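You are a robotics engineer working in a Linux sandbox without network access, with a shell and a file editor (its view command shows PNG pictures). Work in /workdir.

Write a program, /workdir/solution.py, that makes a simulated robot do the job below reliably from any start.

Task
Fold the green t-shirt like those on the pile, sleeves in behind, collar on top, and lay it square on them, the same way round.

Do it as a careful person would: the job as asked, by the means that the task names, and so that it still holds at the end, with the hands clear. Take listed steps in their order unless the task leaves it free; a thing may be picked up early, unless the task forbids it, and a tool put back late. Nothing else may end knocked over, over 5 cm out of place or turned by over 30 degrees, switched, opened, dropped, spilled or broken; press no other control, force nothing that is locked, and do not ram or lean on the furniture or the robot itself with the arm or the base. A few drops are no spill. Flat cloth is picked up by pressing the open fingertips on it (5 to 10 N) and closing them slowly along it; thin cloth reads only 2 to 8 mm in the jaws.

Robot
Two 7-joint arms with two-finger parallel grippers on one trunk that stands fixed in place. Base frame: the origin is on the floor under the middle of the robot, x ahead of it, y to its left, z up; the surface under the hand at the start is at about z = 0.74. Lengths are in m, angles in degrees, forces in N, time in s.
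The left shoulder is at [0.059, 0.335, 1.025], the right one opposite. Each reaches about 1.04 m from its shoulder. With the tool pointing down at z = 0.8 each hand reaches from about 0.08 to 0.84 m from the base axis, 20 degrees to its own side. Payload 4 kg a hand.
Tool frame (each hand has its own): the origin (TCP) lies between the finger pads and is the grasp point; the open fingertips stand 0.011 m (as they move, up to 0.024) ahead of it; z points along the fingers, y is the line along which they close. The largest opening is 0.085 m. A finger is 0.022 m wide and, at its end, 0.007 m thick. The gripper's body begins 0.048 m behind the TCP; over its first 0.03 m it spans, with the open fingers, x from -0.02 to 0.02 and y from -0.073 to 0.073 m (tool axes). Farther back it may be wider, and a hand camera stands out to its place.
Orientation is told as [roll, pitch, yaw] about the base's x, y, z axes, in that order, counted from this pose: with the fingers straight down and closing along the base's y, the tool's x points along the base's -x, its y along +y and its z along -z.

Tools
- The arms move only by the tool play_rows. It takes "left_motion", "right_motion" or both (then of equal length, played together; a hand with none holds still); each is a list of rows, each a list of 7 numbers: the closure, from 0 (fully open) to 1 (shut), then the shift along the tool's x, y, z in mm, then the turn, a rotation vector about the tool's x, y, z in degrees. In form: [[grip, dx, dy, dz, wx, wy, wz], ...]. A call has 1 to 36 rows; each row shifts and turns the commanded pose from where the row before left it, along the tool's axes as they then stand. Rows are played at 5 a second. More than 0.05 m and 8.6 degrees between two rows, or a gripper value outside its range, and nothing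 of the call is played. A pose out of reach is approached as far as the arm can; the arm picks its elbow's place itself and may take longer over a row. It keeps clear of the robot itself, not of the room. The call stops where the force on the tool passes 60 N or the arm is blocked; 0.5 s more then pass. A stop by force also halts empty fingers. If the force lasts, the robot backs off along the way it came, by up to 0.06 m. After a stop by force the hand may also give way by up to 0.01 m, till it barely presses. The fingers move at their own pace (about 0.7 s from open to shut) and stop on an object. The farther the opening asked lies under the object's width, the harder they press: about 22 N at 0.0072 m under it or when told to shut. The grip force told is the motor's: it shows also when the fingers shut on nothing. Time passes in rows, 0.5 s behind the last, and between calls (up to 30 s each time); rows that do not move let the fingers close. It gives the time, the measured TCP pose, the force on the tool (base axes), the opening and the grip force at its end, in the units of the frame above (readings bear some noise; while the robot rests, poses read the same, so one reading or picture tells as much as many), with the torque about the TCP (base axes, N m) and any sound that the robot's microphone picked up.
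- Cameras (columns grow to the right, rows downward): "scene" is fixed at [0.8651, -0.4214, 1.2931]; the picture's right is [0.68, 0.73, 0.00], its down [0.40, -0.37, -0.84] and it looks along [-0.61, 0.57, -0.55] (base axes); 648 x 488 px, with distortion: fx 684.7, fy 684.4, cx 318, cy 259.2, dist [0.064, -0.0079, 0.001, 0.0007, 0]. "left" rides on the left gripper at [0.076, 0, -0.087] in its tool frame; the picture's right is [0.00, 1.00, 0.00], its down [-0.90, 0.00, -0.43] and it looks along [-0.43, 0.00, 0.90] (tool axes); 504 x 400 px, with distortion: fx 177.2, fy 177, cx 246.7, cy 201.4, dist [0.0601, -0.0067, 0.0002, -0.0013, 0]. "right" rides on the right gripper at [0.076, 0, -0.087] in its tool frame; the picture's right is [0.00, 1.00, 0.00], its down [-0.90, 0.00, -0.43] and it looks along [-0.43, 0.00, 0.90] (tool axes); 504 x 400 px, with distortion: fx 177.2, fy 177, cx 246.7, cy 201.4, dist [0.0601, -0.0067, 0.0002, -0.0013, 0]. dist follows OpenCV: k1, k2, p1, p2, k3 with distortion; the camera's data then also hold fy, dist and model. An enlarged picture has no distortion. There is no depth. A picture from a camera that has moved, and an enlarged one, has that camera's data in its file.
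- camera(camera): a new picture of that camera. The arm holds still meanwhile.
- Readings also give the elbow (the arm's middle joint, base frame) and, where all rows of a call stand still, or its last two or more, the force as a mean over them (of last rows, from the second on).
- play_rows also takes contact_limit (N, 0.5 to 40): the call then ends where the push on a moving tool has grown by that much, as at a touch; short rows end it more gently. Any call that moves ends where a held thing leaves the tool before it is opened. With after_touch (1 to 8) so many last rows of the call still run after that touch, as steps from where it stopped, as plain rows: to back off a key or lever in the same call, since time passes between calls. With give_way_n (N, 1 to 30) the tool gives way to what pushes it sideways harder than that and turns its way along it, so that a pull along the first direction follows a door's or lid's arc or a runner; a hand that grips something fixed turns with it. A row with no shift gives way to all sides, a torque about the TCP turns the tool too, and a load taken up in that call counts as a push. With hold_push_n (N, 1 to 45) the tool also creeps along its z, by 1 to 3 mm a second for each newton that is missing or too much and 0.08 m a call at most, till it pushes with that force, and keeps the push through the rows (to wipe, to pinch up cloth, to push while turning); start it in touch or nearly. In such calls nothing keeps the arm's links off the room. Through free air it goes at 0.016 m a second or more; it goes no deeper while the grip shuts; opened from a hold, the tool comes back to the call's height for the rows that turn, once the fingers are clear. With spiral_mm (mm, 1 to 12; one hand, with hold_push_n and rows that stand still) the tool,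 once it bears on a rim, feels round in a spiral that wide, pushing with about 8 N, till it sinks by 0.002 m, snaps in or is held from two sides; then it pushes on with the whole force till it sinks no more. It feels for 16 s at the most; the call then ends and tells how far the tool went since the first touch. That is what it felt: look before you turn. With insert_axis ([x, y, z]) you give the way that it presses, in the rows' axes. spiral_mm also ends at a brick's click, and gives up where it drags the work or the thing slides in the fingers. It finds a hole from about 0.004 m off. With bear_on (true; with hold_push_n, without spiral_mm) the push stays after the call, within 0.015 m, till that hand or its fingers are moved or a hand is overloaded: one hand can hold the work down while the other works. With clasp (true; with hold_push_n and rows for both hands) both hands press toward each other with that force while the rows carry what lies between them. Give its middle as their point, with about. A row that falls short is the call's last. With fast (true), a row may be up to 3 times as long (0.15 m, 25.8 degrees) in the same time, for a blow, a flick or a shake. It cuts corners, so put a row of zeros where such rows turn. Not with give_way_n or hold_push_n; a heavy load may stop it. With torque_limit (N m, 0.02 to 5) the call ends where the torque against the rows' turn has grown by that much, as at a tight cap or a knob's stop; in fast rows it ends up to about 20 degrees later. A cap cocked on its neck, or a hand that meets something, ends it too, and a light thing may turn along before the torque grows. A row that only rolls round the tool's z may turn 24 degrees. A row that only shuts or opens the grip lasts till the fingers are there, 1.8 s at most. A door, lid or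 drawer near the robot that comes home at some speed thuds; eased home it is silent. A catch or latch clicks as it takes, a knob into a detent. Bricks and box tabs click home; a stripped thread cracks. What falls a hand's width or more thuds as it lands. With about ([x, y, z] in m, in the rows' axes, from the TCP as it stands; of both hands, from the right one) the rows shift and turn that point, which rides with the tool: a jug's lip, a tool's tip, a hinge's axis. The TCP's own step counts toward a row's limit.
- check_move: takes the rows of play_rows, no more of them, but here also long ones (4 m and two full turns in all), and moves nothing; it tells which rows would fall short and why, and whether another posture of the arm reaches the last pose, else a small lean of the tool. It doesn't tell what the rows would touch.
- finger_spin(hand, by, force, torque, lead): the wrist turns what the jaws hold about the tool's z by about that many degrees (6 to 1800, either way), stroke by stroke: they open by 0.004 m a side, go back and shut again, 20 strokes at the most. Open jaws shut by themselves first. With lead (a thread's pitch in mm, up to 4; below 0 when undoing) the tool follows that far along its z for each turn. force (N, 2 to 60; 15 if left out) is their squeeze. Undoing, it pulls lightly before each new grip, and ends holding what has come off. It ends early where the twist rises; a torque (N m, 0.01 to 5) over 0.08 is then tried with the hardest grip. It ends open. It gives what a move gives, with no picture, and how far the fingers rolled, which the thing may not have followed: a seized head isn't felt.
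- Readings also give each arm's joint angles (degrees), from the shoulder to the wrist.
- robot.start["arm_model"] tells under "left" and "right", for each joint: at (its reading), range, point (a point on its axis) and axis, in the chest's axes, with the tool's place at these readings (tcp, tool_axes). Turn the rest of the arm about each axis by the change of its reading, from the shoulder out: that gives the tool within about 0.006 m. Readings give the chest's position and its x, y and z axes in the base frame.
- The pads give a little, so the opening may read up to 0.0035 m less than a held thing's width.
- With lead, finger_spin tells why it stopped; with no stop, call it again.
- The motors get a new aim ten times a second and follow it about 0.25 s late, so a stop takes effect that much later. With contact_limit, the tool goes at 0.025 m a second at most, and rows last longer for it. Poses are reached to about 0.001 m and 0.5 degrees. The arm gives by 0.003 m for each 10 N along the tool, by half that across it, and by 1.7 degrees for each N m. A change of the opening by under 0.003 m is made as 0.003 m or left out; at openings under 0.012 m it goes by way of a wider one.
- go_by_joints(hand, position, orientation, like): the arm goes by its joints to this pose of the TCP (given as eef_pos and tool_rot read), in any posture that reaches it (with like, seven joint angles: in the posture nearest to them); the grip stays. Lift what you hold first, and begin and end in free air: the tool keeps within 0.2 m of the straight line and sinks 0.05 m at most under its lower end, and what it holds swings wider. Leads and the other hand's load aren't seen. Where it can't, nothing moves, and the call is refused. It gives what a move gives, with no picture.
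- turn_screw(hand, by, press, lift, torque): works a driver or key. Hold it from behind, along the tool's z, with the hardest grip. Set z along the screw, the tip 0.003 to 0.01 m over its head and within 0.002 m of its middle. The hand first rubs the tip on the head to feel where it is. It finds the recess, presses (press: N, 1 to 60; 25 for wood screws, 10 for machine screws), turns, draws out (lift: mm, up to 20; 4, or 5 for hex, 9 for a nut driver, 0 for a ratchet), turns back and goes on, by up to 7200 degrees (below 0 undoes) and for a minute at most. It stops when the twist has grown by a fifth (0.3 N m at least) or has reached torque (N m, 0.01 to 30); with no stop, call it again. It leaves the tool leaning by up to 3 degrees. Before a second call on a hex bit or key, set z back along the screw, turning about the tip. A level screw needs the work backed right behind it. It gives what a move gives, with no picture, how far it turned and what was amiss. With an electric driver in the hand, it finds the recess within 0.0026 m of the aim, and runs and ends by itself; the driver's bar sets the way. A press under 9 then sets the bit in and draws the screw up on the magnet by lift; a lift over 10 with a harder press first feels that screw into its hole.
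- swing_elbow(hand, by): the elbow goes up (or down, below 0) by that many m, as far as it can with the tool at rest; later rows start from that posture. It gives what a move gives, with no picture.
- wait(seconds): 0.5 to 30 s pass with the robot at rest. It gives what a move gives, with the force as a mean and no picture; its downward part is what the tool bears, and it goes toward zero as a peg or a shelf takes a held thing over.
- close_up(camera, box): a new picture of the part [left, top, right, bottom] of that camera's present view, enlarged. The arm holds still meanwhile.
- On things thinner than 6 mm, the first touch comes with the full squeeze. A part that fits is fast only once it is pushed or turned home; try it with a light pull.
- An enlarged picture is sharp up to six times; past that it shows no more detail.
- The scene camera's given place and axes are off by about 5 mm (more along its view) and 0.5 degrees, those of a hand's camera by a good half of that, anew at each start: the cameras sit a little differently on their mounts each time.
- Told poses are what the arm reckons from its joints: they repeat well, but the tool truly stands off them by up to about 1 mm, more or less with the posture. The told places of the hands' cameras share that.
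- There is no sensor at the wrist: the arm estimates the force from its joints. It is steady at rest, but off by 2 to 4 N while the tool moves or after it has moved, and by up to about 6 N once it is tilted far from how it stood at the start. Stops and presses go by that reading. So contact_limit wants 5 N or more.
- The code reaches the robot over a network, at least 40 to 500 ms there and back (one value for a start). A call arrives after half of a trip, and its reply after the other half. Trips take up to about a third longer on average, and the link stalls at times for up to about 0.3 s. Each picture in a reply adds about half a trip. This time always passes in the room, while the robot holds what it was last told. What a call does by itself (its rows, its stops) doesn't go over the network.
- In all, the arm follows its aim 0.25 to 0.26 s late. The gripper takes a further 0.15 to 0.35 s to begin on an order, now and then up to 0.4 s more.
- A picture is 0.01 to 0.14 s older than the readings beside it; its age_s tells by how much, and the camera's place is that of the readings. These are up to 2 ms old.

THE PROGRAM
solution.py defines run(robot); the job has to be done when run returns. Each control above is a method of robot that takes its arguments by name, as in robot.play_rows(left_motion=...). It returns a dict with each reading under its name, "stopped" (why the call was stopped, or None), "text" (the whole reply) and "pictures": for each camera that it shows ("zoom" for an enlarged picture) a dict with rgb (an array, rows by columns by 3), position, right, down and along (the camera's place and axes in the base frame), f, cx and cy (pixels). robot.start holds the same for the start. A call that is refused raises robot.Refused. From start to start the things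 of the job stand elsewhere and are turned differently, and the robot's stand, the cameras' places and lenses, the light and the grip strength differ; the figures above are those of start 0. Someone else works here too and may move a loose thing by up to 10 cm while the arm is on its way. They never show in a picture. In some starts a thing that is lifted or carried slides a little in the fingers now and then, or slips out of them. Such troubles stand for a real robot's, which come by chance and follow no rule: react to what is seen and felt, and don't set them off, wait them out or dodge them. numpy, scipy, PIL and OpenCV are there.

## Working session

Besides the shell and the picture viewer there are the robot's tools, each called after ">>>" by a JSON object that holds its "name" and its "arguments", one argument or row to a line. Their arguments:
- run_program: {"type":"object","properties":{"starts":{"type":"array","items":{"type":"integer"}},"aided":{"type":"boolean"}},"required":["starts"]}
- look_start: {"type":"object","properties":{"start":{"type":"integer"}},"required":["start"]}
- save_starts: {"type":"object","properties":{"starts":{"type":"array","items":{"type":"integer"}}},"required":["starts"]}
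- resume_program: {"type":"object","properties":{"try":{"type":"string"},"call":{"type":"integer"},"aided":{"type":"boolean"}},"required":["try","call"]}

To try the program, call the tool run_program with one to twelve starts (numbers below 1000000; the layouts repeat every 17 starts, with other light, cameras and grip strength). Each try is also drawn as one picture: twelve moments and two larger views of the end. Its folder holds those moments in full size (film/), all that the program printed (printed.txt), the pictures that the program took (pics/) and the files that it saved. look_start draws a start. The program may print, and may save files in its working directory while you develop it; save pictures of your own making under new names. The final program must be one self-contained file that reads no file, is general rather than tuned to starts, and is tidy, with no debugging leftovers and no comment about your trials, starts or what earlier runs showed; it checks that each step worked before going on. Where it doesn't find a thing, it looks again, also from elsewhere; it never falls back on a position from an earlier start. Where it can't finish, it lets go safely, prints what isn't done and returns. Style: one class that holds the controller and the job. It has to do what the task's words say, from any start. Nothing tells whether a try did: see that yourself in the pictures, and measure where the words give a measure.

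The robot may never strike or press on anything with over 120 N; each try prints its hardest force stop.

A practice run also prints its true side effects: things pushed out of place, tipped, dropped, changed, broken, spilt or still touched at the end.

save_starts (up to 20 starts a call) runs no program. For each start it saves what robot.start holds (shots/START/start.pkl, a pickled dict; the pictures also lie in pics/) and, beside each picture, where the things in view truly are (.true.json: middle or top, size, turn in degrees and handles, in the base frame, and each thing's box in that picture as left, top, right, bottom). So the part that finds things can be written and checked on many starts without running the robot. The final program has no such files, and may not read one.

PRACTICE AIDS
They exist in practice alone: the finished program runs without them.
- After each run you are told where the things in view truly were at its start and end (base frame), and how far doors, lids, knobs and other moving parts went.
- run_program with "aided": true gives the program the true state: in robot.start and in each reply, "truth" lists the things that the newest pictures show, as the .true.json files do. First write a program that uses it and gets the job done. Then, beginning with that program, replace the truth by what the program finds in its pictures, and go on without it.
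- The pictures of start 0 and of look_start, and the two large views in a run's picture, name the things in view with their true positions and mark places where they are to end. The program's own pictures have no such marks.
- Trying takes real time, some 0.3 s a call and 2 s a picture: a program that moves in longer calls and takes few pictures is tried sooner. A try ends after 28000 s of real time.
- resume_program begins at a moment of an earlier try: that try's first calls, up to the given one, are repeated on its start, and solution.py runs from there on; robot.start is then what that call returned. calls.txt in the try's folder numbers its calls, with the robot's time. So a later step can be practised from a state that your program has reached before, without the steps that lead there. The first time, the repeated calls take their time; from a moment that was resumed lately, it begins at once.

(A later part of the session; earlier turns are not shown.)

View /workdir/pics/t.png

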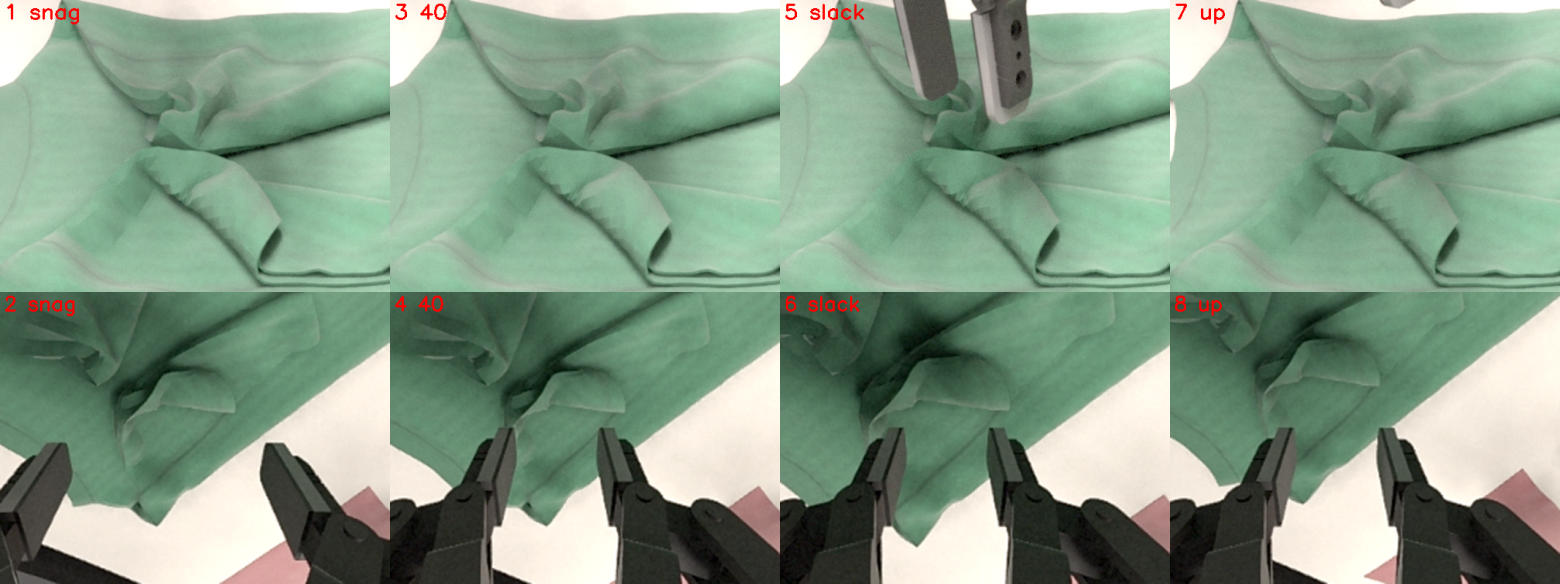

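```bash
cd /workdir && for r in runs/029* runs/03[0-6]*; do echo "== $r"; head -c 900 $r/printed.txt; sed -n '/^def run(robot):/,$p' $r/solution.py | tac | sed '/^def run(robot):/q' | tac | head -24; done 2>&1 | cut -c1-200
```

```text
== runs/029_start98
1 held [0.399 0.111 0.758] [0.41, 0.087, 0.759] 0.787
2 up [0.397 0.086 0.837] [0.417, 0.072, 0.838] 0.849
3 waited [0.397 0.086 0.837] [0.417, 0.072, 0.837] 0.848
4 wide [0.396 0.086 0.838] [0.393, 0.092, 0.854] 0.854
5 higher [0.396 0.085 0.868] [0.379, 0.095, 0.78] 0.786
6 higher [0.397 0.086 0.898] [0.379, 0.095, 0.78] 0.786
def run(robot):
    k = start(robot); h = ["right"]; on = -0.025 * k.unit(84); g = k.closure(0.035)
    shot(k, "held")
    k.move(k.shifted(h, grip=g), k.shifted(h, (*on, 0.01), g, step=0.015), k.shifted(h, (*on, 0.08), g, step=0.03)); shot(k, "up")
    robot.wait(seconds=2); shot(k, "waited")
    k.move(k.shifted(h, grip=0.0)); shot(k, "wide")
    k.move(k.shifted(h, (0, 0, 0.03))); shot(k, "higher")
    k.move(k.shifted(h, (0, 0, 0.03))); shot(k, "higher")
== runs/030_start98
1 open [0.399 0.12  0.802] [0.42, 0.106, 0.807] 0.816
    open moved [0.002 0.012 0.037]
2 wide [0.399 0.122 0.803] [0.399, 0.096, 0.785] 0.792
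    wide moved [-0.007  0.007  0.003]
def run(robot):
    k = start(robot); h = ["right"]; g = k.closure(0.035)
    k.move(k.shifted(h, grip=g))
    if not stuck(k, "open"): return
    k.move(k.shifted(h, grip=0.0), k.shifted(h, grip=g))
    if not stuck(k, "wide"): return
    k.move(k.shifted(h, grip=1.0)); k.move(k.shifted(h, grip=g))
    if not stuck(k, "reshut"): return
    k.move(by(k, [0,0,0,-50,0,0,0]), by(k, [0]*7))
    if not stuck(k, "roll-"): return
    k.move(by(k, [0,0,0,50,0,0,0]), by(k, [0]*7))
    if not stuck(k, "roll+"): return
    k.move(k.shifted(h, rows=4), hold_push_n=5); k.move(k.shifted(h, (0, 0, 0.008)))
    if not stuck(k, "press"): return
    k.robot.play_rows(right_motion=[[g,0,0,-40,0,0,0],[g,0,0,40,0,0,0]]*3, fast=True)
    if not stuck(k, "shake"): return
== runs/031_start98
1 held [0.416 0.294 0.747] [0.424, 0.307, 0.762] 0.769
2 held up [0.417 0.292 0.757] [0.425, 0.308, 0.77] 0.77
3 open [0.416 0.294 0.76 ] [0.423, 0.314, 0.758] 0.769
4 up [0.417 0.293 0.789] [0.423, 0.314, 0.758] 0.769
5 up [0.416 0.295 0.819] [0.423, 0.314, 0.758] 0.769
6 up [0.416 0.293 0.849] [0.423, 0.314, 0.758] 0.769
def run(robot):
    k = start(robot); h = ["right"]; g = k.closure(0.035)
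    shot(k, "held")
    k.move(k.shifted(h, (0, 0, 0.012))); shot(k, "held up")
    k.move(k.shifted(h, grip=g)); shot(k, "open")
    k.move(k.shifted(h, (0, 0, 0.03))); shot(k, "up")
    k.move(k.shifted(h, (0, 0, 0.03))); shot(k, "up")
    k.move(k.shifted(h, (0, 0, 0.03))); shot(k, "up")
== runs/032_start98
Traceback (most recent call last):
  File "solution.py", line 889, in run
    k.move(k.shifted(h, (0, 0, 0.03))); side(k, "up", half=35)
                                        ~~~~^^^^^^^^^^^^^^^^^^
  File "solution.py", line 878, in side
    im = np.asarray(k.robot.close_up(camera=cam, box=[int(u - half * 4 / 3), int(v - half), int(u + half * 4 / 3), int(v + half)])["pictures"]["zoom"]["rgb"])[..., ::-1].astype("f4")
                    ~~~~~~~~~~~~~~~~^^^^^^^^^^^^^^^^^^^^^^^^^^^^^^^^^^^^^^^^^^^^^^^^^^^^^^^^^^^^^^^^^^^^^^^^^^^^^^^^^^^^^^^^^^^^^^
== runs/033_start98
held [-4, -9, -11, -13, -19, -19, -26] [0.41  0.087 0.759]
brush [-11, -14, -16, -20, -21, -20, -26] [0.401 0.081 0.776]
1 brush [0.383 0.097 0.77 ] [0.401, 0.081, 0.776] 0.787
pull [-15, -18, -22, -25, -22, -19, -23] [0.381 0.084 0.781]
2 pull [0.363 0.1   0.775] [0.381, 0.084, 0.781] 0.791
pull [-22, -25, -28, -28, -22, -18, -18] [0.362 0.085 0.785]
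3 pull [0.343 0.102 0.78 ] [0.362, 0.085, 0.785] 0.795
pull [-29, -32, -33, -30, -20, -15, -13] [0.341 0.087 0.79 ]
4 pull [0.322 0.103 0.784] [0.341, 0.087, 0.79] 0.8
pull [-35, -36, -34, -30, -17, -14, -12] [0.322 0.089 0.794]
5 pull [0.303 0.106 0.79 ] [0.322, 0.089, 0.794] 0.805
up [-36, -34, -30, -24, -15, -12, -12] [0.337 0.095 0.78 ]
6 up [0.303 0.106 0.85 ] [0.337, 0.095, 0.78] 0.791
def run(robot):
    k = start(robot); h = ["right"]; g = k.closure(0.035); al = np.array([0.995, -0.096]); out = k.turned(al, 90)
    edges(k, "held")
    k.move(k.shifted(h, grip=g), k.shifted(h, (*(-0.015 * out - 0.015 * al), 0.012), g, step=0.015)); edges(k, "brush"); shot(k, "brush")
    for i in range(4):
        k.move(k.shifted(h, (*(-0.02 * al), 0.005), g, step=0.015)); edges(k, "pull"); shot(k, "pull")
    k.move(k.shifted(h, (0, 0, 0.06))); edges(k, "up"); shot(k, "up")
== runs/034_start98
wide [-7, -11, -11, -14, -19, -19, -26] [0.428 0.094 0.783]
1 wide [0.399 0.111 0.757] [0.428, 0.094, 0.783] 0.789
up [-7, -11, -11, -14, -19, -19, -26] [0.417 0.098 0.783]
2 up [0.399 0.111 0.778] [0.418, 0.098, 0.782] 0.794
up [-7, -11, -11, -14, -18, -19, -26] [0.418 0.098 0.782]
3 up [0.399 0.111 0.798] [0.418, 0.098, 0.782] 0.794
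up [-7, -11, -11, -14, -18, -19, -26] [0.418 0.098 0.782]
4 up [0.399 0.112 0.818] [0.418, 0.098, 0.782] 0.794
up [-7, -11, -11, -14, -19, -19, -26] [0.418 0.098 0.782]
5 up [0.399 0.111 0.837] [0.418, 0.098, 0.782] 0.794
def run(robot):
    k = start(robot); h = ["right"]; g = k.closure(0.085); al = np.array([0.995, -0.096]); out = k.turned(al, 90)
    k.move(k.shifted(h, grip=g)); edges(k, "wide"); shot(k, "wide")
    for i in range(4):
        k.move(k.shifted(h, (0, 0, 0.02), g, step=0.015)); edges(k, "up"); shot(k, "up")
== runs/035_start35
([0.881, -0.166, 0.773], [0.412, -0.085, 0.783], 0.79)
wide ([0.858, -0.111, 0.76], [0.364, -0.062, 0.774], 0.784)
up ([0.858, -0.111, 0.76], [0.368, -0.063, 0.778], 0.784)
up ([0.858, -0.111, 0.76], [0.368, -0.063, 0.778], 0.784)
def run(robot):
    k = start(robot); h = HANDS
    for hand in h: shot(k, "held", hand)
    print(own(k))
    k.move(k.shifted(h, grip=0.0)); print("wide", own(k))
    for hand in h: shot(k, "wide", hand)
    for i in range(2):
        k.move(k.shifted(h, (0, 0, 0.04), step=0.015)); print("up", own(k))
        for hand in h: shot(k, "up", hand)
== runs/036_start75
([0.939, -0.217, 0.768], [0.46, -0.096, 0.758], 0.792)
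wide ([0.946, -0.252, 0.778], [0.472, -0.103, 0.766], 0.792)
up ([0.944, -0.218, 0.749], [0.472, -0.102, 0.766], 0.792)
up ([0.944, -0.218, 0.749], [0.472, -0.102, 0.766], 0.792)
def run(robot):
    k = start(robot); h = HANDS
    for hand in h: shot(k, "held", hand)
    print(own(k))
    k.move(k.shifted(h, grip=0.0)); print("wide", own(k))
    for hand in h: shot(k, "wide", hand)
    for i in range(2):
        k.move(k.shifted(h, (0, 0, 0.04), step=0.015)); print("up", own(k))
        for hand in h: shot(k, "up", hand)
```

```bash
cd /workdir && cat src/main.py
```

```text
"""Fold a t-shirt with two arms and lay it square on the pile.

The shirt is hung from its hem corners and turned half round in two quarter turns, spread out
face down, folded at both sides and at the hem, and turned over on to the pile by its last fold.
"""
from contextlib import suppress

import cv2
import numpy as np
from scipy.spatial.transform import Rotation

HANDS = ("left", "right")
SIDE = {"left": 1.0, "right": -1.0}
SHOULDER = {hand: np.array([0.059, 0.335 * SIDE[hand], 1.025]) for hand in HANDS}
UPPER_ARM, FOREARM, WRIST_TO_TIP, TCP_TO_TIP = 0.421, 0.314, 0.334, 0.024
TOOL_DOWN = np.diag([-1.0, 1.0, -1.0])
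FULL_OPENING = 0.085

TABLE = 0.74
LOOK_HEIGHT = 1.146
TURN_X = 0.61
CELL = 0.002
GRID_X, GRID_Y = np.meshgrid(np.arange(0.1, 1.1, CELL), np.arange(-0.7, 0.8, CELL), indexing="ij")

SHIRT_LENGTH, HEM_SPAN, SLEEVE_SPAN = 0.645, 0.455, 0.58
CARRY_SPAN = 0.17
TOLERANCE = 0.025


class ShirtFolder:
    """A pose is [x, y, z, yaw, lean_x, lean_y, grip]: the place of the shut fingertips, the turn
    about the vertical, the way and the degrees that the tool points off the vertical, the closure.
    A look that finds nothing raises LookupError, a step that goes wrong RuntimeError."""

    def __init__(self, robot):
        self.robot = robot
        self.state = robot.start
        self.aim = {hand: self.measured(hand) for hand in HANDS}
        self.shirt = self.pile = None
        self.wall = self.left_limit = self.right_limit = None
        self.collar_x = self.middle = None

    # ------------------------------------------------------------------ geometry

    @staticmethod
    def unit(degrees):
        return np.array([np.cos(np.radians(degrees)), np.sin(np.radians(degrees))])

    @staticmethod
    def bearing(vector):
        return np.degrees(np.arctan2(vector[1], vector[0]))

    @staticmethod
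    def wrapped(degrees, period=360):
        return (degrees + period / 2) % period - period / 2

    @staticmethod
    def axes(pose):
        lean = Rotation.from_rotvec([pose[5], -pose[4], 0.0], degrees=True)
        return (lean * Rotation.from_euler("z", pose[3], degrees=True)).as_matrix() @ TOOL_DOWN

    def slant(self, axes, yaw_near):
        """The yaw and lean of a pose with these tool axes."""
        along = axes[:, 2]
        lean = np.degrees(np.arccos(np.clip(-along[2], -1, 1))) * self.unit(self.bearing(along))
        upright = Rotation.from_rotvec([-lean[1], lean[0], 0.0], degrees=True).as_matrix() @ axes
        return np.array([yaw_near + self.wrapped(self.bearing(-upright[:, 0]) - yaw_near), *lean])

    def turned(self, vector, degrees):
        cos, sin = self.unit(degrees)
        return np.array([cos * vector[0] - sin * vector[1], sin * vector[0] + cos * vector[1]])

    # ------------------------------------------------------------------ arms

    def tool(self, hand):
        turn = Rotation.from_euler("xyz", self.state[hand + "_tool_rot"], degrees=True)
        return np.array(self.state[hand + "_eef_pos"], float), turn.as_matrix() @ TOOL_DOWN

    def measured(self, hand):
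        tcp, axes = self.tool(hand)
        yaw = self.bearing(tcp - SHOULDER[hand]) + SIDE[hand] * (180 - self.state[hand + "_joint angles"][6])
        opening = self.state[hand + "_grip_width"]
        return np.array([*(tcp + TCP_TO_TIP * axes[:, 2]), *self.slant(axes, yaw),
                         1.0 if opening < 0.02 else self.closure(opening)])

    @staticmethod
    def closure(opening):
        return max(0.0, 1 - opening / FULL_OPENING)

    def pose(self, hand, xy, z, yaw=None, lean=(0, 0), grip=None):
        now = self.aim[hand]
        return np.array([xy[0], xy[1], z, now[3] if yaw is None else yaw, *lean, now[6] if grip is None else grip])

    def within_reach(self, hand, pose, toward=None):
        """The pose with its lean changed as far as the arm needs to get there."""
        way = self.unit(self.bearing(pose[:3] - SHOULDER[hand]) if toward is None else toward)
        extra = np.arange(-30, 90.0, 0.5)
        leans = pose[4:6] + extra[:, None] * way
        tilt = np.radians(np.linalg.norm(leans, axis=1, keepdims=True)) + 1e-9
        along = np.hstack([np.radians(leans) / tilt * np.sin(tilt), -np.cos(tilt)])
        wrist = pose[:3] - WRIST_TO_TIP * along - SHOULDER[hand]
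        span = np.linalg.norm(wrist, axis=1)
        bend = np.arccos(np.clip((FOREARM ** 2 + span ** 2 - UPPER_ARM ** 2) / (2 * FOREARM * span), -1, 1))
        ahead = np.sign(wrist[:, :2] @ (pose[:2] - SHOULDER[hand][:2])) * np.linalg.norm(wrist[:, :2], axis=1)
        level, rise = wrist[:, :2] / ahead[:, None], np.arctan2(wrist[:, 2], ahead) - bend
        forearm = np.column_stack([level * np.cos(rise)[:, None], np.sin(rise)])
        wrist_angle = np.degrees(np.arccos(np.clip((forearm * along).sum(axis=1), -1, 1)))
        miss = np.abs(span - np.clip(span, 0.28, 0.718)) + np.maximum(wrist_angle - 100, 0) / 200
        return np.array([*pose[:4], *leans[np.argmin(miss + 1e-5 * np.abs(extra))], pose[6]])

    def track(self, start, goal, step, least):
        """Evenly spaced poses from start to goal, as few as the limits of a row allow."""
        shares = np.linspace(0, 1, 25)
        dense = {hand: np.array([self.within_reach(hand, start[hand] + share * (goal[hand] - start[hand]))
                                 for share in shares]) for hand in goal}
        effort = np.full(len(shares) - 1, 1e-6)
        for poses in dense.values():
            change = np.diff(poses, axis=0)
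            effort = np.maximum(effort, np.linalg.norm(change[:, :3], axis=1) / step)
            effort = np.maximum(effort, np.linalg.norm(change[:, 3:6], axis=1) / 8.0)
        spent = np.r_[0, np.cumsum(effort)]
        marks = np.linspace(0, spent[-1], max(least, int(np.ceil(spent[-1]))) + 1)[1:]
        return [{hand: np.array([np.interp(mark, spent, column) for column in dense[hand].T]) for hand in goal}
                for mark in marks]

    def rows(self, hand, poses):
        tcp, axes = self.tool(hand)
        rows = []
        for pose in poses:
            wanted = self.axes(pose)
            shift = axes.T @ (pose[:3] - TCP_TO_TIP * wanted[:, 2] - tcp)
            turn = Rotation.from_matrix(axes.T @ wanted).as_rotvec(degrees=True)
            shift *= 0.0495 / max(np.linalg.norm(shift), 0.0495)
            turn *= 8.5 / max(np.linalg.norm(turn), 8.5)
            rows.append([float(np.clip(pose[6], 0, 1)), *(1000 * shift).tolist(), *turn.tolist()])
            tcp, axes = tcp + axes @ shift, axes @ Rotation.from_rotvec(turn, degrees=True).as_matrix()
        return rows

    def move(self, *ways, **options):
        """Go through the ways. Each holds a pose per hand, and maybe 'step' (m a row) or 'rows'."""
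        hands = [hand for hand in HANDS if any(hand in way for way in ways)]
        goal = {hand: self.aim[hand] for hand in hands}
        path = []
        for way in ways:
            start, goal = goal, {hand: way.get(hand, goal[hand]) for hand in hands}
            path += self.track(start, goal, way.get("step", 0.045), way.get("rows", 1))
        for first in range(0, len(path), 36):
            part = path[first:first + 36]
            motions = {hand + "_motion": self.rows(hand, [poses[hand] for poses in part]) for hand in hands}
            self.state = self.robot.play_rows(**motions, **options)
            short = max(np.linalg.norm(self.measured(hand)[:3] - part[-1][hand][:3]) for hand in hands)
            if options or self.state["stopped"] or short > 0.02:
                for hand in hands:
                    self.aim[hand] = np.r_[self.measured(hand)[:6], part[-1][hand][6]]
                if not options:
                    raise RuntimeError(self.state["stopped"] or "an arm fell short of its way")
                return
        self.aim.update(goal)

    def joints(self, hand, pose, swing):
        """The joint angles for a pose, with the elbow swung outward from its highest place by that angle."""
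        mirror = np.diag([1.0, SIDE[hand], 1.0])
        tool = mirror @ self.axes(pose) @ mirror
        wrist = mirror @ (pose[:3] - SHOULDER[hand]) - WRIST_TO_TIP * tool[:, 2]
        span = np.linalg.norm(wrist)
        lift = np.arccos(np.clip((UPPER_ARM ** 2 + span ** 2 - FOREARM ** 2) / (2 * UPPER_ARM * span), -1, 1))
        hinge = np.cross([0, 0, 1], wrist)
        hinge = Rotation.from_rotvec(-swing * wrist / span, degrees=True).apply(hinge / np.linalg.norm(hinge))
        upper = Rotation.from_rotvec(-lift * hinge).apply(wrist / span)
        shoulder = Rotation.from_matrix(np.column_stack([np.cross(hinge, upper), hinge, upper]))
        elbow = np.degrees(np.arccos(np.clip(upper @ (wrist - UPPER_ARM * upper) / FOREARM, -1, 1)))
        hand_turn = (shoulder * Rotation.from_euler("y", elbow, degrees=True)).inv() * Rotation.from_matrix(tool)
        first, last = (turn.as_euler("ZYZ", degrees=True) for turn in (shoulder, hand_turn))
        return np.r_[-first[0], first[1:], elbow, last[:2], self.wrapped(last[2] + 180)]

    def set_elbow(self, hand, swing=5):
        """Rows let the posture drift; this puts it right while the hand stays in free air."""
        pose = self.within_reach(hand, self.aim[hand])
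        like = self.joints(hand, pose, swing)
        if np.abs(like - self.state[hand + "_joint angles"]).max() > 20:
            axes = self.axes(pose)
            with suppress(self.robot.Refused):
                self.state = self.robot.go_by_joints(
                    hand=hand, position=(pose[:3] - TCP_TO_TIP * axes[:, 2]).tolist(), like=like.tolist(),
                    orientation=Rotation.from_matrix(axes @ TOOL_DOWN).as_euler("xyz", degrees=True).tolist())

    def shifted(self, hands, by=(0, 0, 0), grip=None, **pace):
        """A way that takes the hands on by the same shift."""
        way = {hand: self.aim[hand] + np.r_[by, 0, 0, 0, 0] for hand in hands}
        if grip is not None:
            for pose in way.values():
                pose[6] = grip
        return {**way, **pace}

    def pair(self, centre, z, turn, span, yaws, **pace):
        """A way with the hands a span apart, their line turned from the left-right one."""
        half = self.unit(90 + turn) * span / 2
        return {**{hand: self.pose(hand, np.add(centre, SIDE[hand] * half), z, yaws[hand] + turn) for hand in HANDS},
                **pace}

    # ------------------------------------------------------------------ handling cloth

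    def grasp(self, hand, xy, closing, opening, lean=0.0, yaw=None, toward=None, dip=0.0):
        """The pose with both open fingertips on the table round xy, closing along that bearing.
        The finger at that bearing stands lower than the other by the dip."""
        outward = self.bearing(xy - SHOULDER[hand][:2]) if toward is None else toward
        toward = outward + self.wrapped(closing + 90 - outward, 180)
        camera_up = toward + 180 * SIDE[hand]
        yaw = camera_up if yaw is None else yaw + self.wrapped(camera_up - yaw, 180)
        lean = lean * self.unit(toward) - np.degrees(np.arcsin(dip / opening)) * self.unit(closing)
        pose = self.pose(hand, xy, TABLE, yaw, lean, self.closure(opening))
        pose = self.within_reach(hand, pose, toward)
        tilt = np.radians(np.linalg.norm(pose[4:6]))
        pose[:3] += 0.010 * np.r_[np.sin(tilt) * self.unit(toward), np.sin(tilt)]
        return pose

    @staticmethod
    def above(grasps, height, **pace):
        return {**{hand: pose + [0, 0, height, 0, 0, 0, 0] for hand, pose in grasps.items()}, **pace}

    def holds(self, hand):
        return self.aim[hand][6] > 0.99 and self.state[hand + "_grip_width"] > 0.001

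    def check_hold(self, hands=HANDS):
        for hand in hands:
            if not self.holds(hand):
                raise RuntimeError(f"the {hand} hand holds no cloth")

    def pinch(self, grasps, inward, sweeps=None, clearance=0.006, push=7):
        """Press the open fingertips on the cloth and close them, shifting each hand by its sweep.
        A hand that comes up empty tries again a little farther inward."""
        for _ in range(4):
            self.move(self.above(grasps, 0.05), self.above(grasps, clearance, step=0.025))
            shut = self.shifted(grasps, grip=1.0, rows=3)
            for hand in grasps if sweeps else ():
                shut[hand][:2] += sweeps[hand]
            self.move(self.shifted(grasps, rows=3), shut, hold_push_n=push)
            grasps = {hand: pose + np.r_[0.011 * inward[hand], np.zeros(5)]
                      for hand, pose in grasps.items() if not self.holds(hand)}
            if not grasps:
                return
            self.move(self.shifted(grasps, (0, 0, 0.03)))
        self.check_hold(grasps)

    def let_go(self, hands=HANDS, opening=0.035, onward=(0, 0)):
        """Open the fingers and lift them out, brushing the cloth that stood between them onward."""
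        grip = self.closure(opening)
        self.move(self.shifted(hands, grip=grip), self.shifted(hands, (*onward, 0.004), grip, step=0.015),
                  self.shifted(hands, (*onward, 0.08), grip, step=0.02))

    def turn_flap(self, marks, outward, ends, rise, arch, slanted=False):
        """Carry the pinched flap over the fold line, which passes through each hand's mark, while
        each hand turns to its end's yaw and lean. It comes down steeply, or else slanted.
        If the cloth slips from one hand, the other still finishes."""
        ways = []
        for share in np.linspace(0, 1, 11)[1:]:
            done = (1 - np.cos(np.pi * share)) / 2
            way = {"step": 0.035}
            for hand, mark in marks.items():
                pose = self.aim[hand]
                radius = (pose[:2] - mark) @ outward
                lift = rise * share + arch * radius * np.sin(np.pi * (done if slanted else share))
                way[hand] = pose + np.r_[-2 * radius * done * outward, lift, done * (ends[hand] - pose[3:6]), 0]
            ways.append(way)
        for _ in marks:
            holding = [hand for hand in marks if self.holds(hand)]
            try:
                self.move(*ways)
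                break
            except RuntimeError:
                if all(map(self.holds, holding)):
                    raise
                left = [sum(np.linalg.norm(way[hand][:3] - self.aim[hand][:3]) for hand in marks) for way in ways]
                ways = ways[int(np.argmin(left)):]

    def withdraw(self):
        """Set down what the hands hold on the free part of the table, open them and lift them clear."""
        with suppress(RuntimeError, self.robot.Refused):
            centre = np.mean([self.aim[hand][:3] for hand in HANDS], axis=0)
            if any(map(self.holds, HANDS)) and centre[2] > TABLE + 0.04:
                places = {hand: self.aim[hand][:2] - centre[:2] + self.middle for hand in HANDS}
                self.move(*[{hand: self.pose(hand, places[hand], z) for hand in HANDS}
                            for z in (centre[2] + 0.01, TABLE + 0.04)])
< truncated lines 285-516 >
..."Take the hem corners with the other hands, turn on, and lay the shirt out with its collar near."""
        corners = {hand: self.corner(self.shirt, (-0.7 * SIDE[hand], 1)) for hand in HANDS}
        if abs(np.linalg.norm(corners["left"] - corners["right"]) - HEM_SPAN) > 0.1:
            raise RuntimeError("the hem's corners do not lie free")
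        grasps = {"left": self.grasp("left", corners["left"] + (0.015, -0.014), 15, 0.045, yaw=285),
                  "right": self.grasp("right", corners["right"] + (-0.016, -0.014), 145, 0.045)}
        yaws = {hand: grasps[hand][3] - 90 for hand in HANDS}
        self.move({"left": self.pose("left", grasps["left"][:2] + (0, 0.1), 0.95, 200),
                   "right": self.pose("right", (0.65, grasps["right"][1] - 0.2), 0.95, -120)}, self.above(grasps, 0.1))
        self.pinch(grasps, {"left": self.unit(-45), "right": self.unit(-135)})
        span = np.linalg.norm(self.aim["left"][:2] - self.aim["right"][:2]) + 0.005
        top, y, high = TABLE + SHIRT_LENGTH + 0.015, self.middle[1], np.array([TURN_X, 0.03])
        ways = [self.pair((TURN_X, self.heap_y() + shift), TABLE + height, 90, span - 0.01, yaws)
                for shift, height in ((0.03, 0.3), (0.0, 0.46), (0.0, 0.66))]
        for way in ways:
            way["left"][4:6] = 30 * self.unit(-70)
        self.move(self.shifted(HANDS, (0, 0, 0.05), step=0.02), *ways)
        self.check_hold()
        near, hem = self.collar_x - 0.065, self.collar_x + 0.625
        self.move(*[self.pair(high + share * ((0.5, y) - high), top, 90 - 90 * share, span - 0.01, yaws)
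                    for share in np.linspace(0, 1, 7)],
                  self.pair((near + 0.05, y), top, 0, span, yaws, step=0.035),
                  self.pair((near, y), top, 0, span, yaws, rows=4))
        self.check_hold()
        self.move(*[self.pair((x, y), TABLE + height, 0, span, yaws) for x, height in
                    ((near + 0.03, 0.595), (hem - 0.31, 0.3), (hem - 0.045, 0.04), (hem, 0.015))])
        self.check_hold()
        self.let_go()
        self.look_at_shirt()
        if abs(self.body()[2] - HEM_SPAN) > 0.07 or abs(np.ptp(self.shirt[:, 0]) - SHIRT_LENGTH) > 0.1:
            raise RuntimeError("the shirt does not lie spread out")

    def smooth_sleeves(self):
        """Where a shoulder falls short because its sleeve lies in pleats, stroke that sleeve outward."""
        for _ in range(2):
            middle, along, _ = self.body()
            starts, ends = {}, {}
            for hand in HANDS:
                outward = self.turned(along, 90 * SIDE[hand])
                neck = middle - self.edge_at(self.shirt, middle, -along, -0.11 * SIDE[hand]) * along
                if ((self.shirt - neck) @ (outward - along)).max() < 0.18:
                    start = self.sleeve_tip(outward, along) - 0.013 * outward + 0.004 * along
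                    for places, xy in ((starts, start), (ends, neck + 0.3 * outward + 0.105 * along)):
                        xy[1] = np.clip(xy[1], self.right_limit + 0.02, self.left_limit - 0.03)
                        places[hand] = self.pose(hand, xy, TABLE, 60 * SIDE[hand], grip=1.0)
            if not starts:
                return
            self.move(self.above(starts, 0.15), self.above(starts, 0.04), self.above(starts, 0.009, step=0.02))
            self.move(self.shifted(starts, rows=4), self.above(ends, 0.009, step=0.008), hold_push_n=6)
            self.move(self.shifted(starts, (0, 0, 0.15)))
            self.look_at_shirt()

    # ------------------------------------------------------------------ folding

    def aside(self, far):
        """A way that parts the hands above the shirt, with the hand `far` over its hem end."""
        places = {hand: (0.7, 0.2, 0.95) if hand == far else (0.42, 0.15, 0.9) for hand in HANDS}
        return {hand: self.pose(hand, (x, self.middle[1] + y * SIDE[hand]), z) for hand, (x, y, z) in places.items()}

    def fold_flap(self, far, hands, middle, along):
        """Fold the side of the hand `far` in: that hand takes the hem corner, the other the sleeve."""
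        near, side = HANDS[far == "left"], SIDE[far]
        outward, askew = self.turned(along, 90 * side), 50 * side
        corner = (self.corner(self.shirt, outward + along) - middle) @ outward
        hem = middle + (self.edge_at(self.shirt, middle, along, side * (corner - 0.022)) - 0.022) * along
        hem += (self.edge_at(self.shirt, hem - 0.008 * along, outward) - 0.023) * outward
        tip = self.sleeve_tip(outward, along)
        limit = self.left_limit - 0.055 if far == "left" else self.right_limit + 0.042
        reach = (tip - middle) @ outward
        sleeve = middle + (reach - max(0.026, side * (tip[1] - limit))) * outward
        sleeve -= (self.edge_at(self.shirt, sleeve, -along) - 0.032) * along

        held, openings = {far: hem, near: sleeve}, {far: 0.036, near: 0.042}
        closing = {far: self.bearing(outward), near: self.bearing(outward) + askew}
        leans = {far: np.interp(side * sleeve[1], (0.12, 0.42), (35, 45)),
                 near: np.interp(side * sleeve[1], (0.12, 0.42), (20, 50))}
        sweeps = {hand: -openings[hand] / 2 * self.unit(closing[hand]) for hand in hands}
        grasps = {hand: self.grasp(hand, held[hand] - sweeps[hand], closing[hand], openings[hand], leans[hand])
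                  for hand in hands}
        waiting = {**self.aside(far), **self.above(grasps, 0.1)}
        if near in hands:
            waiting[near][:2] -= 0.28 * outward
            waiting[near][4:6] *= 0.3
        self.move(waiting)
        self.set_elbow(far, 60)
        self.set_elbow(near, 35)
        self.move(self.above(grasps, 0.06))
        self.pinch(grasps, {hand: -outward for hand in hands}, sweeps, push=9)

        allowance = {far: -0.022, near: np.interp(reach, (0.3, 0.35), (0.018, 0.03))}
        marks = {hand: middle + (self.pile["width"] / 2 + allowance[hand]) * outward for hand in hands}
        ends = {far: self.aim[far][3:6], near: np.r_[self.aim[near][3] - 2 * askew, 0.3 * self.aim[near][4:6]]}
        self.turn_flap(marks, outward, ends, 0.012, 0.65)
        for hand in sorted(hands, key=near.__eq__):
            if hand == near:
                self.draw_in(far, middle, along)
            self.let_go([hand], FULL_OPENING)
            self.move({hand: self.aside(far)[hand]})

    def draw_in(self, far, middle, along):
        """The hand `far` looks at the fold, while the other draws the sleeve on till the shoulder is narrow enough."""
        near, side = HANDS[far == "left"], SIDE[far]
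        outward = self.turned(along, 90 * side)
        collar = middle + ((self.shirt - middle) @ along).min() * along
        for _ in range(3):
            shirt = self.shirt_in(self.survey((self.collar_x + 0.3, self.middle[1]), [far]), middle)
            edges = [self.edge_at(shirt, collar + down * along, outward) for down in (0.07, 0.11, 0.15, 0.19)]
            excess = np.mean(edges) - self.pile["width"] / 2
            if excess < 0.003 or not self.holds(near):
                return
            pull = -min(2 * excess + 0.004, 0.035) * outward
            self.move(self.shifted([near], (*pull / 2, 0.015), rows=2), self.shifted([near], (*pull, 0), rows=2))

    def fold_side(self, far, middle, along):
        """Fold one side in to the pile's width, and again whatever part of it still lies out."""
        for attempt in range(4):
            out = (self.shirt - middle) @ self.turned(along, 90 * SIDE[far]) - self.pile["width"] / 2
            by_hem = self.shirt[:, 0] > self.shirt[:, 0].min() + SHIRT_LENGTH / 2
            hands = [hand for hand in HANDS if out[by_hem == (hand == far)].max() > 0.06]
            if not hands:
                return
            if attempt < 3:
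                self.fold_flap(far, hands, middle, along)
                self.look_at_shirt()
        raise RuntimeError(f"the {far} side does not stay folded in")

    def fold_sides(self):
        middle, along, _ = self.body()
        right = self.turned(along, -90)
        edge = self.edge_at(self.shirt, middle, right)
        self.fold_side("left", middle, along)
        self.fold_side("right", middle + (self.edge_at(self.shirt, middle, right) - edge) * right, along)

    def fold_hem(self):
        """Fold the hem of the narrow strip up toward the collar, to the pile's length."""
        strip = self.shirt
        middle, along, _ = self.sides(strip, strip[:, 0].min() + 0.08, strip[:, 0].max() - 0.06)
        inside = min(self.edge_at(strip, middle, along, aside) for aside in np.linspace(-0.08, 0.08, 9)) - 0.026
        inside = min(inside, self.wall - 0.051 - middle[0])
        grasps, sweeps = {}, {}
        for hand in HANDS:
            held = middle + inside * along + 0.07 * SIDE[hand] * self.turned(along, 90)
            depth = min(self.edge_at(strip, middle, along, 0.09 * SIDE[hand]) - inside, self.wall - 0.028 - held[0])
            for askew in range(15, 60, 5):
                closing = self.bearing(along) + askew * SIDE[hand]
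                opening = min((depth + 0.012) / self.unit(askew)[0], 0.075)
                sweeps[hand] = -opening / 2 * self.unit(closing)
                grasps[hand] = self.grasp(hand, held - sweeps[hand], closing, opening,
                                          toward=closing - 90 * SIDE[hand], dip=0.01)
                if np.linalg.norm(grasps[hand][4:6]) < 50:
                    break
        self.move(self.above(grasps, 0.12))
        self.pinch(grasps, {hand: -along for hand in HANDS}, sweeps, 0.012, push=9)
        mark = middle + (((strip - middle) @ along).min() + self.pile["length"] + 0.003) * along
        ends = {hand: np.array([80 * SIDE[hand], -8, -38 * SIDE[hand]]) for hand in HANDS}
        self.turn_flap({hand: mark for hand in HANDS}, along, ends, 0.018, 0.55, slanted=True)
        self.let_go(opening=FULL_OPENING)
        self.look_at_shirt((self.collar_x + 0.2, self.middle[1]), TABLE + 0.015)
        if abs(self.outline(self.shirt)["length"] - self.pile["length"]) > 0.07:
            raise RuntimeError("the hem does not stay folded up")

    # ------------------------------------------------------------------ stacking

    def carrying(self, centre, z, turn, dip=0, **pace):
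        """A way with both hands on the fold. They keep their roll against it, so that it stays
        straight, and pitch about it as far as the right arm needs to get there."""
        way = self.pair(centre, z, turn, CARRY_SPAN, {"left": 90, "right": -90}, **pace)
        for pitch in range(0, 90, 2):
            axes = {hand: Rotation.from_euler("ZY", (turn, dip - share * pitch), degrees=True).as_matrix()
                    @ self.axes([0, 0, 0, way[hand][3] - turn, 0, roll])
                    for hand, share, roll in (("left", 0.35, 0), ("right", 1, 38))}
            if np.linalg.norm(way["right"][:3] - WRIST_TO_TIP * axes["right"][:, 2] - SHOULDER["right"]) < 0.716:
                break
        for hand in HANDS:
            way[hand][3:6] = self.slant(axes[hand], way[hand][3])
        return way

    def lift_by_fold(self):
        """Pinch the hem fold from both faces and raise it till the shirt hangs free. Gives its hanging length."""
        packet = self.outline(self.shirt)
        centre, along, lanes = packet["centre"], packet["along"], np.linspace(-0.1, 0.1, 11)
        slope, reach = np.polyfit(lanes, [self.edge_at(self.shirt, centre, along, aside) for aside in lanes], 1)
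        opening, held = 0.051, centre + (reach - 0.036) * along
        turn = self.bearing(along) - 0.7 * np.degrees(slope)
        along = self.unit(turn)
        way = self.carrying(held + opening / 2 * along, TABLE + 0.005, turn, 8)
        grasps = {hand: np.r_[way[hand][:6], self.closure(opening)] for hand in HANDS}
        self.move({hand: grasps[hand] + [0, 0.08 * SIDE[hand], 0.15, 0, 0, 0, 0] for hand in HANDS})
        self.pinch(grasps, {hand: -along for hand in HANDS}, {hand: -opening / 2 * along for hand in HANDS}, 0.012)
        hang = packet["length"] / 2 + reach - 0.011
        heights = ((0.085, TABLE + 0.2), (0.19, TABLE + hang), (0.19, self.pile["top"] + hang + 0.035))
        self.move(self.carrying(held, TABLE + 0.05, turn, step=0.015),
                  *[self.carrying(held - back * along, z, turn) for back, z in heights])
        self.check_hold()
        return hang

    def stack(self):
        """Lay the folded shirt on the pile, collar first, so that it turns face up."""
        self.measure_pile()
        hang = self.lift_by_fold()
        centre, along, top = self.pile["centre"], self.pile["along"], self.pile["top"]
        turn, high = self.bearing(along), top + hang + 0.035
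        end = centre - (hang / 2 - 0.013) * along
        beyond = end + (hang + 0.04) * along
        self.move(self.carrying(beyond - (0.15, 0.22), high, turn, step=0.03),
                  self.carrying(beyond - 0.02 * along, high, turn, step=0.025),
                  self.carrying(beyond, high, turn, rows=3))
        self.check_hold()
        self.move(*[self.carrying(end + (share * hang + 0.015) * along, top + share * hang + 0.018, turn, step=0.025)
                    for share in np.linspace(0.95, 0.1, 6)], self.carrying(end, top + 0.023, turn, step=0.015))
        self.let_go(onward=-0.035 * along)
        self.move({"left": self.pose("left", centre, 1.0), "right": self.pose("right", (0.45, -0.1), 1.0)})

    def check_stack(self):
        """The pile has to be higher now, and its edges where they were."""
        before = self.pile
        self.measure_pile()
        after = self.pile
        if after["top"] < before["top"] + 0.005:
            raise RuntimeError("the shirt is not on the pile")
        shift = self.turned(after["centre"] - before["centre"], -self.bearing(before["along"]))
        growth = np.array([after[size] - before[size] for size in ("length", "width")])
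        if (np.abs(shift) + growth / 2).max() > TOLERANCE:
            raise RuntimeError("the shirt stands out over the pile's edges")

    def work(self):
        steps = [("finding the shirt and the pile", self.find_things), ("turning the shirt", self.quarter_turn),
                 ("measuring the pile", self.measure_pile), ("spreading the shirt face down", self.spread),
                 ("smoothing its sleeves", self.smooth_sleeves), ("folding its sides in", self.fold_sides),
                 ("folding its hem up", self.fold_hem), ("laying it on the pile", self.stack),
                 ("having it square on the pile", self.check_stack)]
        for number, (_, step) in enumerate(steps):
            try:
                step()
            except (LookupError, RuntimeError, ValueError, self.robot.Refused) as fault:
                self.withdraw()
                print(f"Stopped: {fault}. Not done: {', '.join(name for name, _ in steps[number:])}.")
                return
        print("The shirt lies folded on the pile.")


def run(robot):
    ShirtFolder(robot).work()
```

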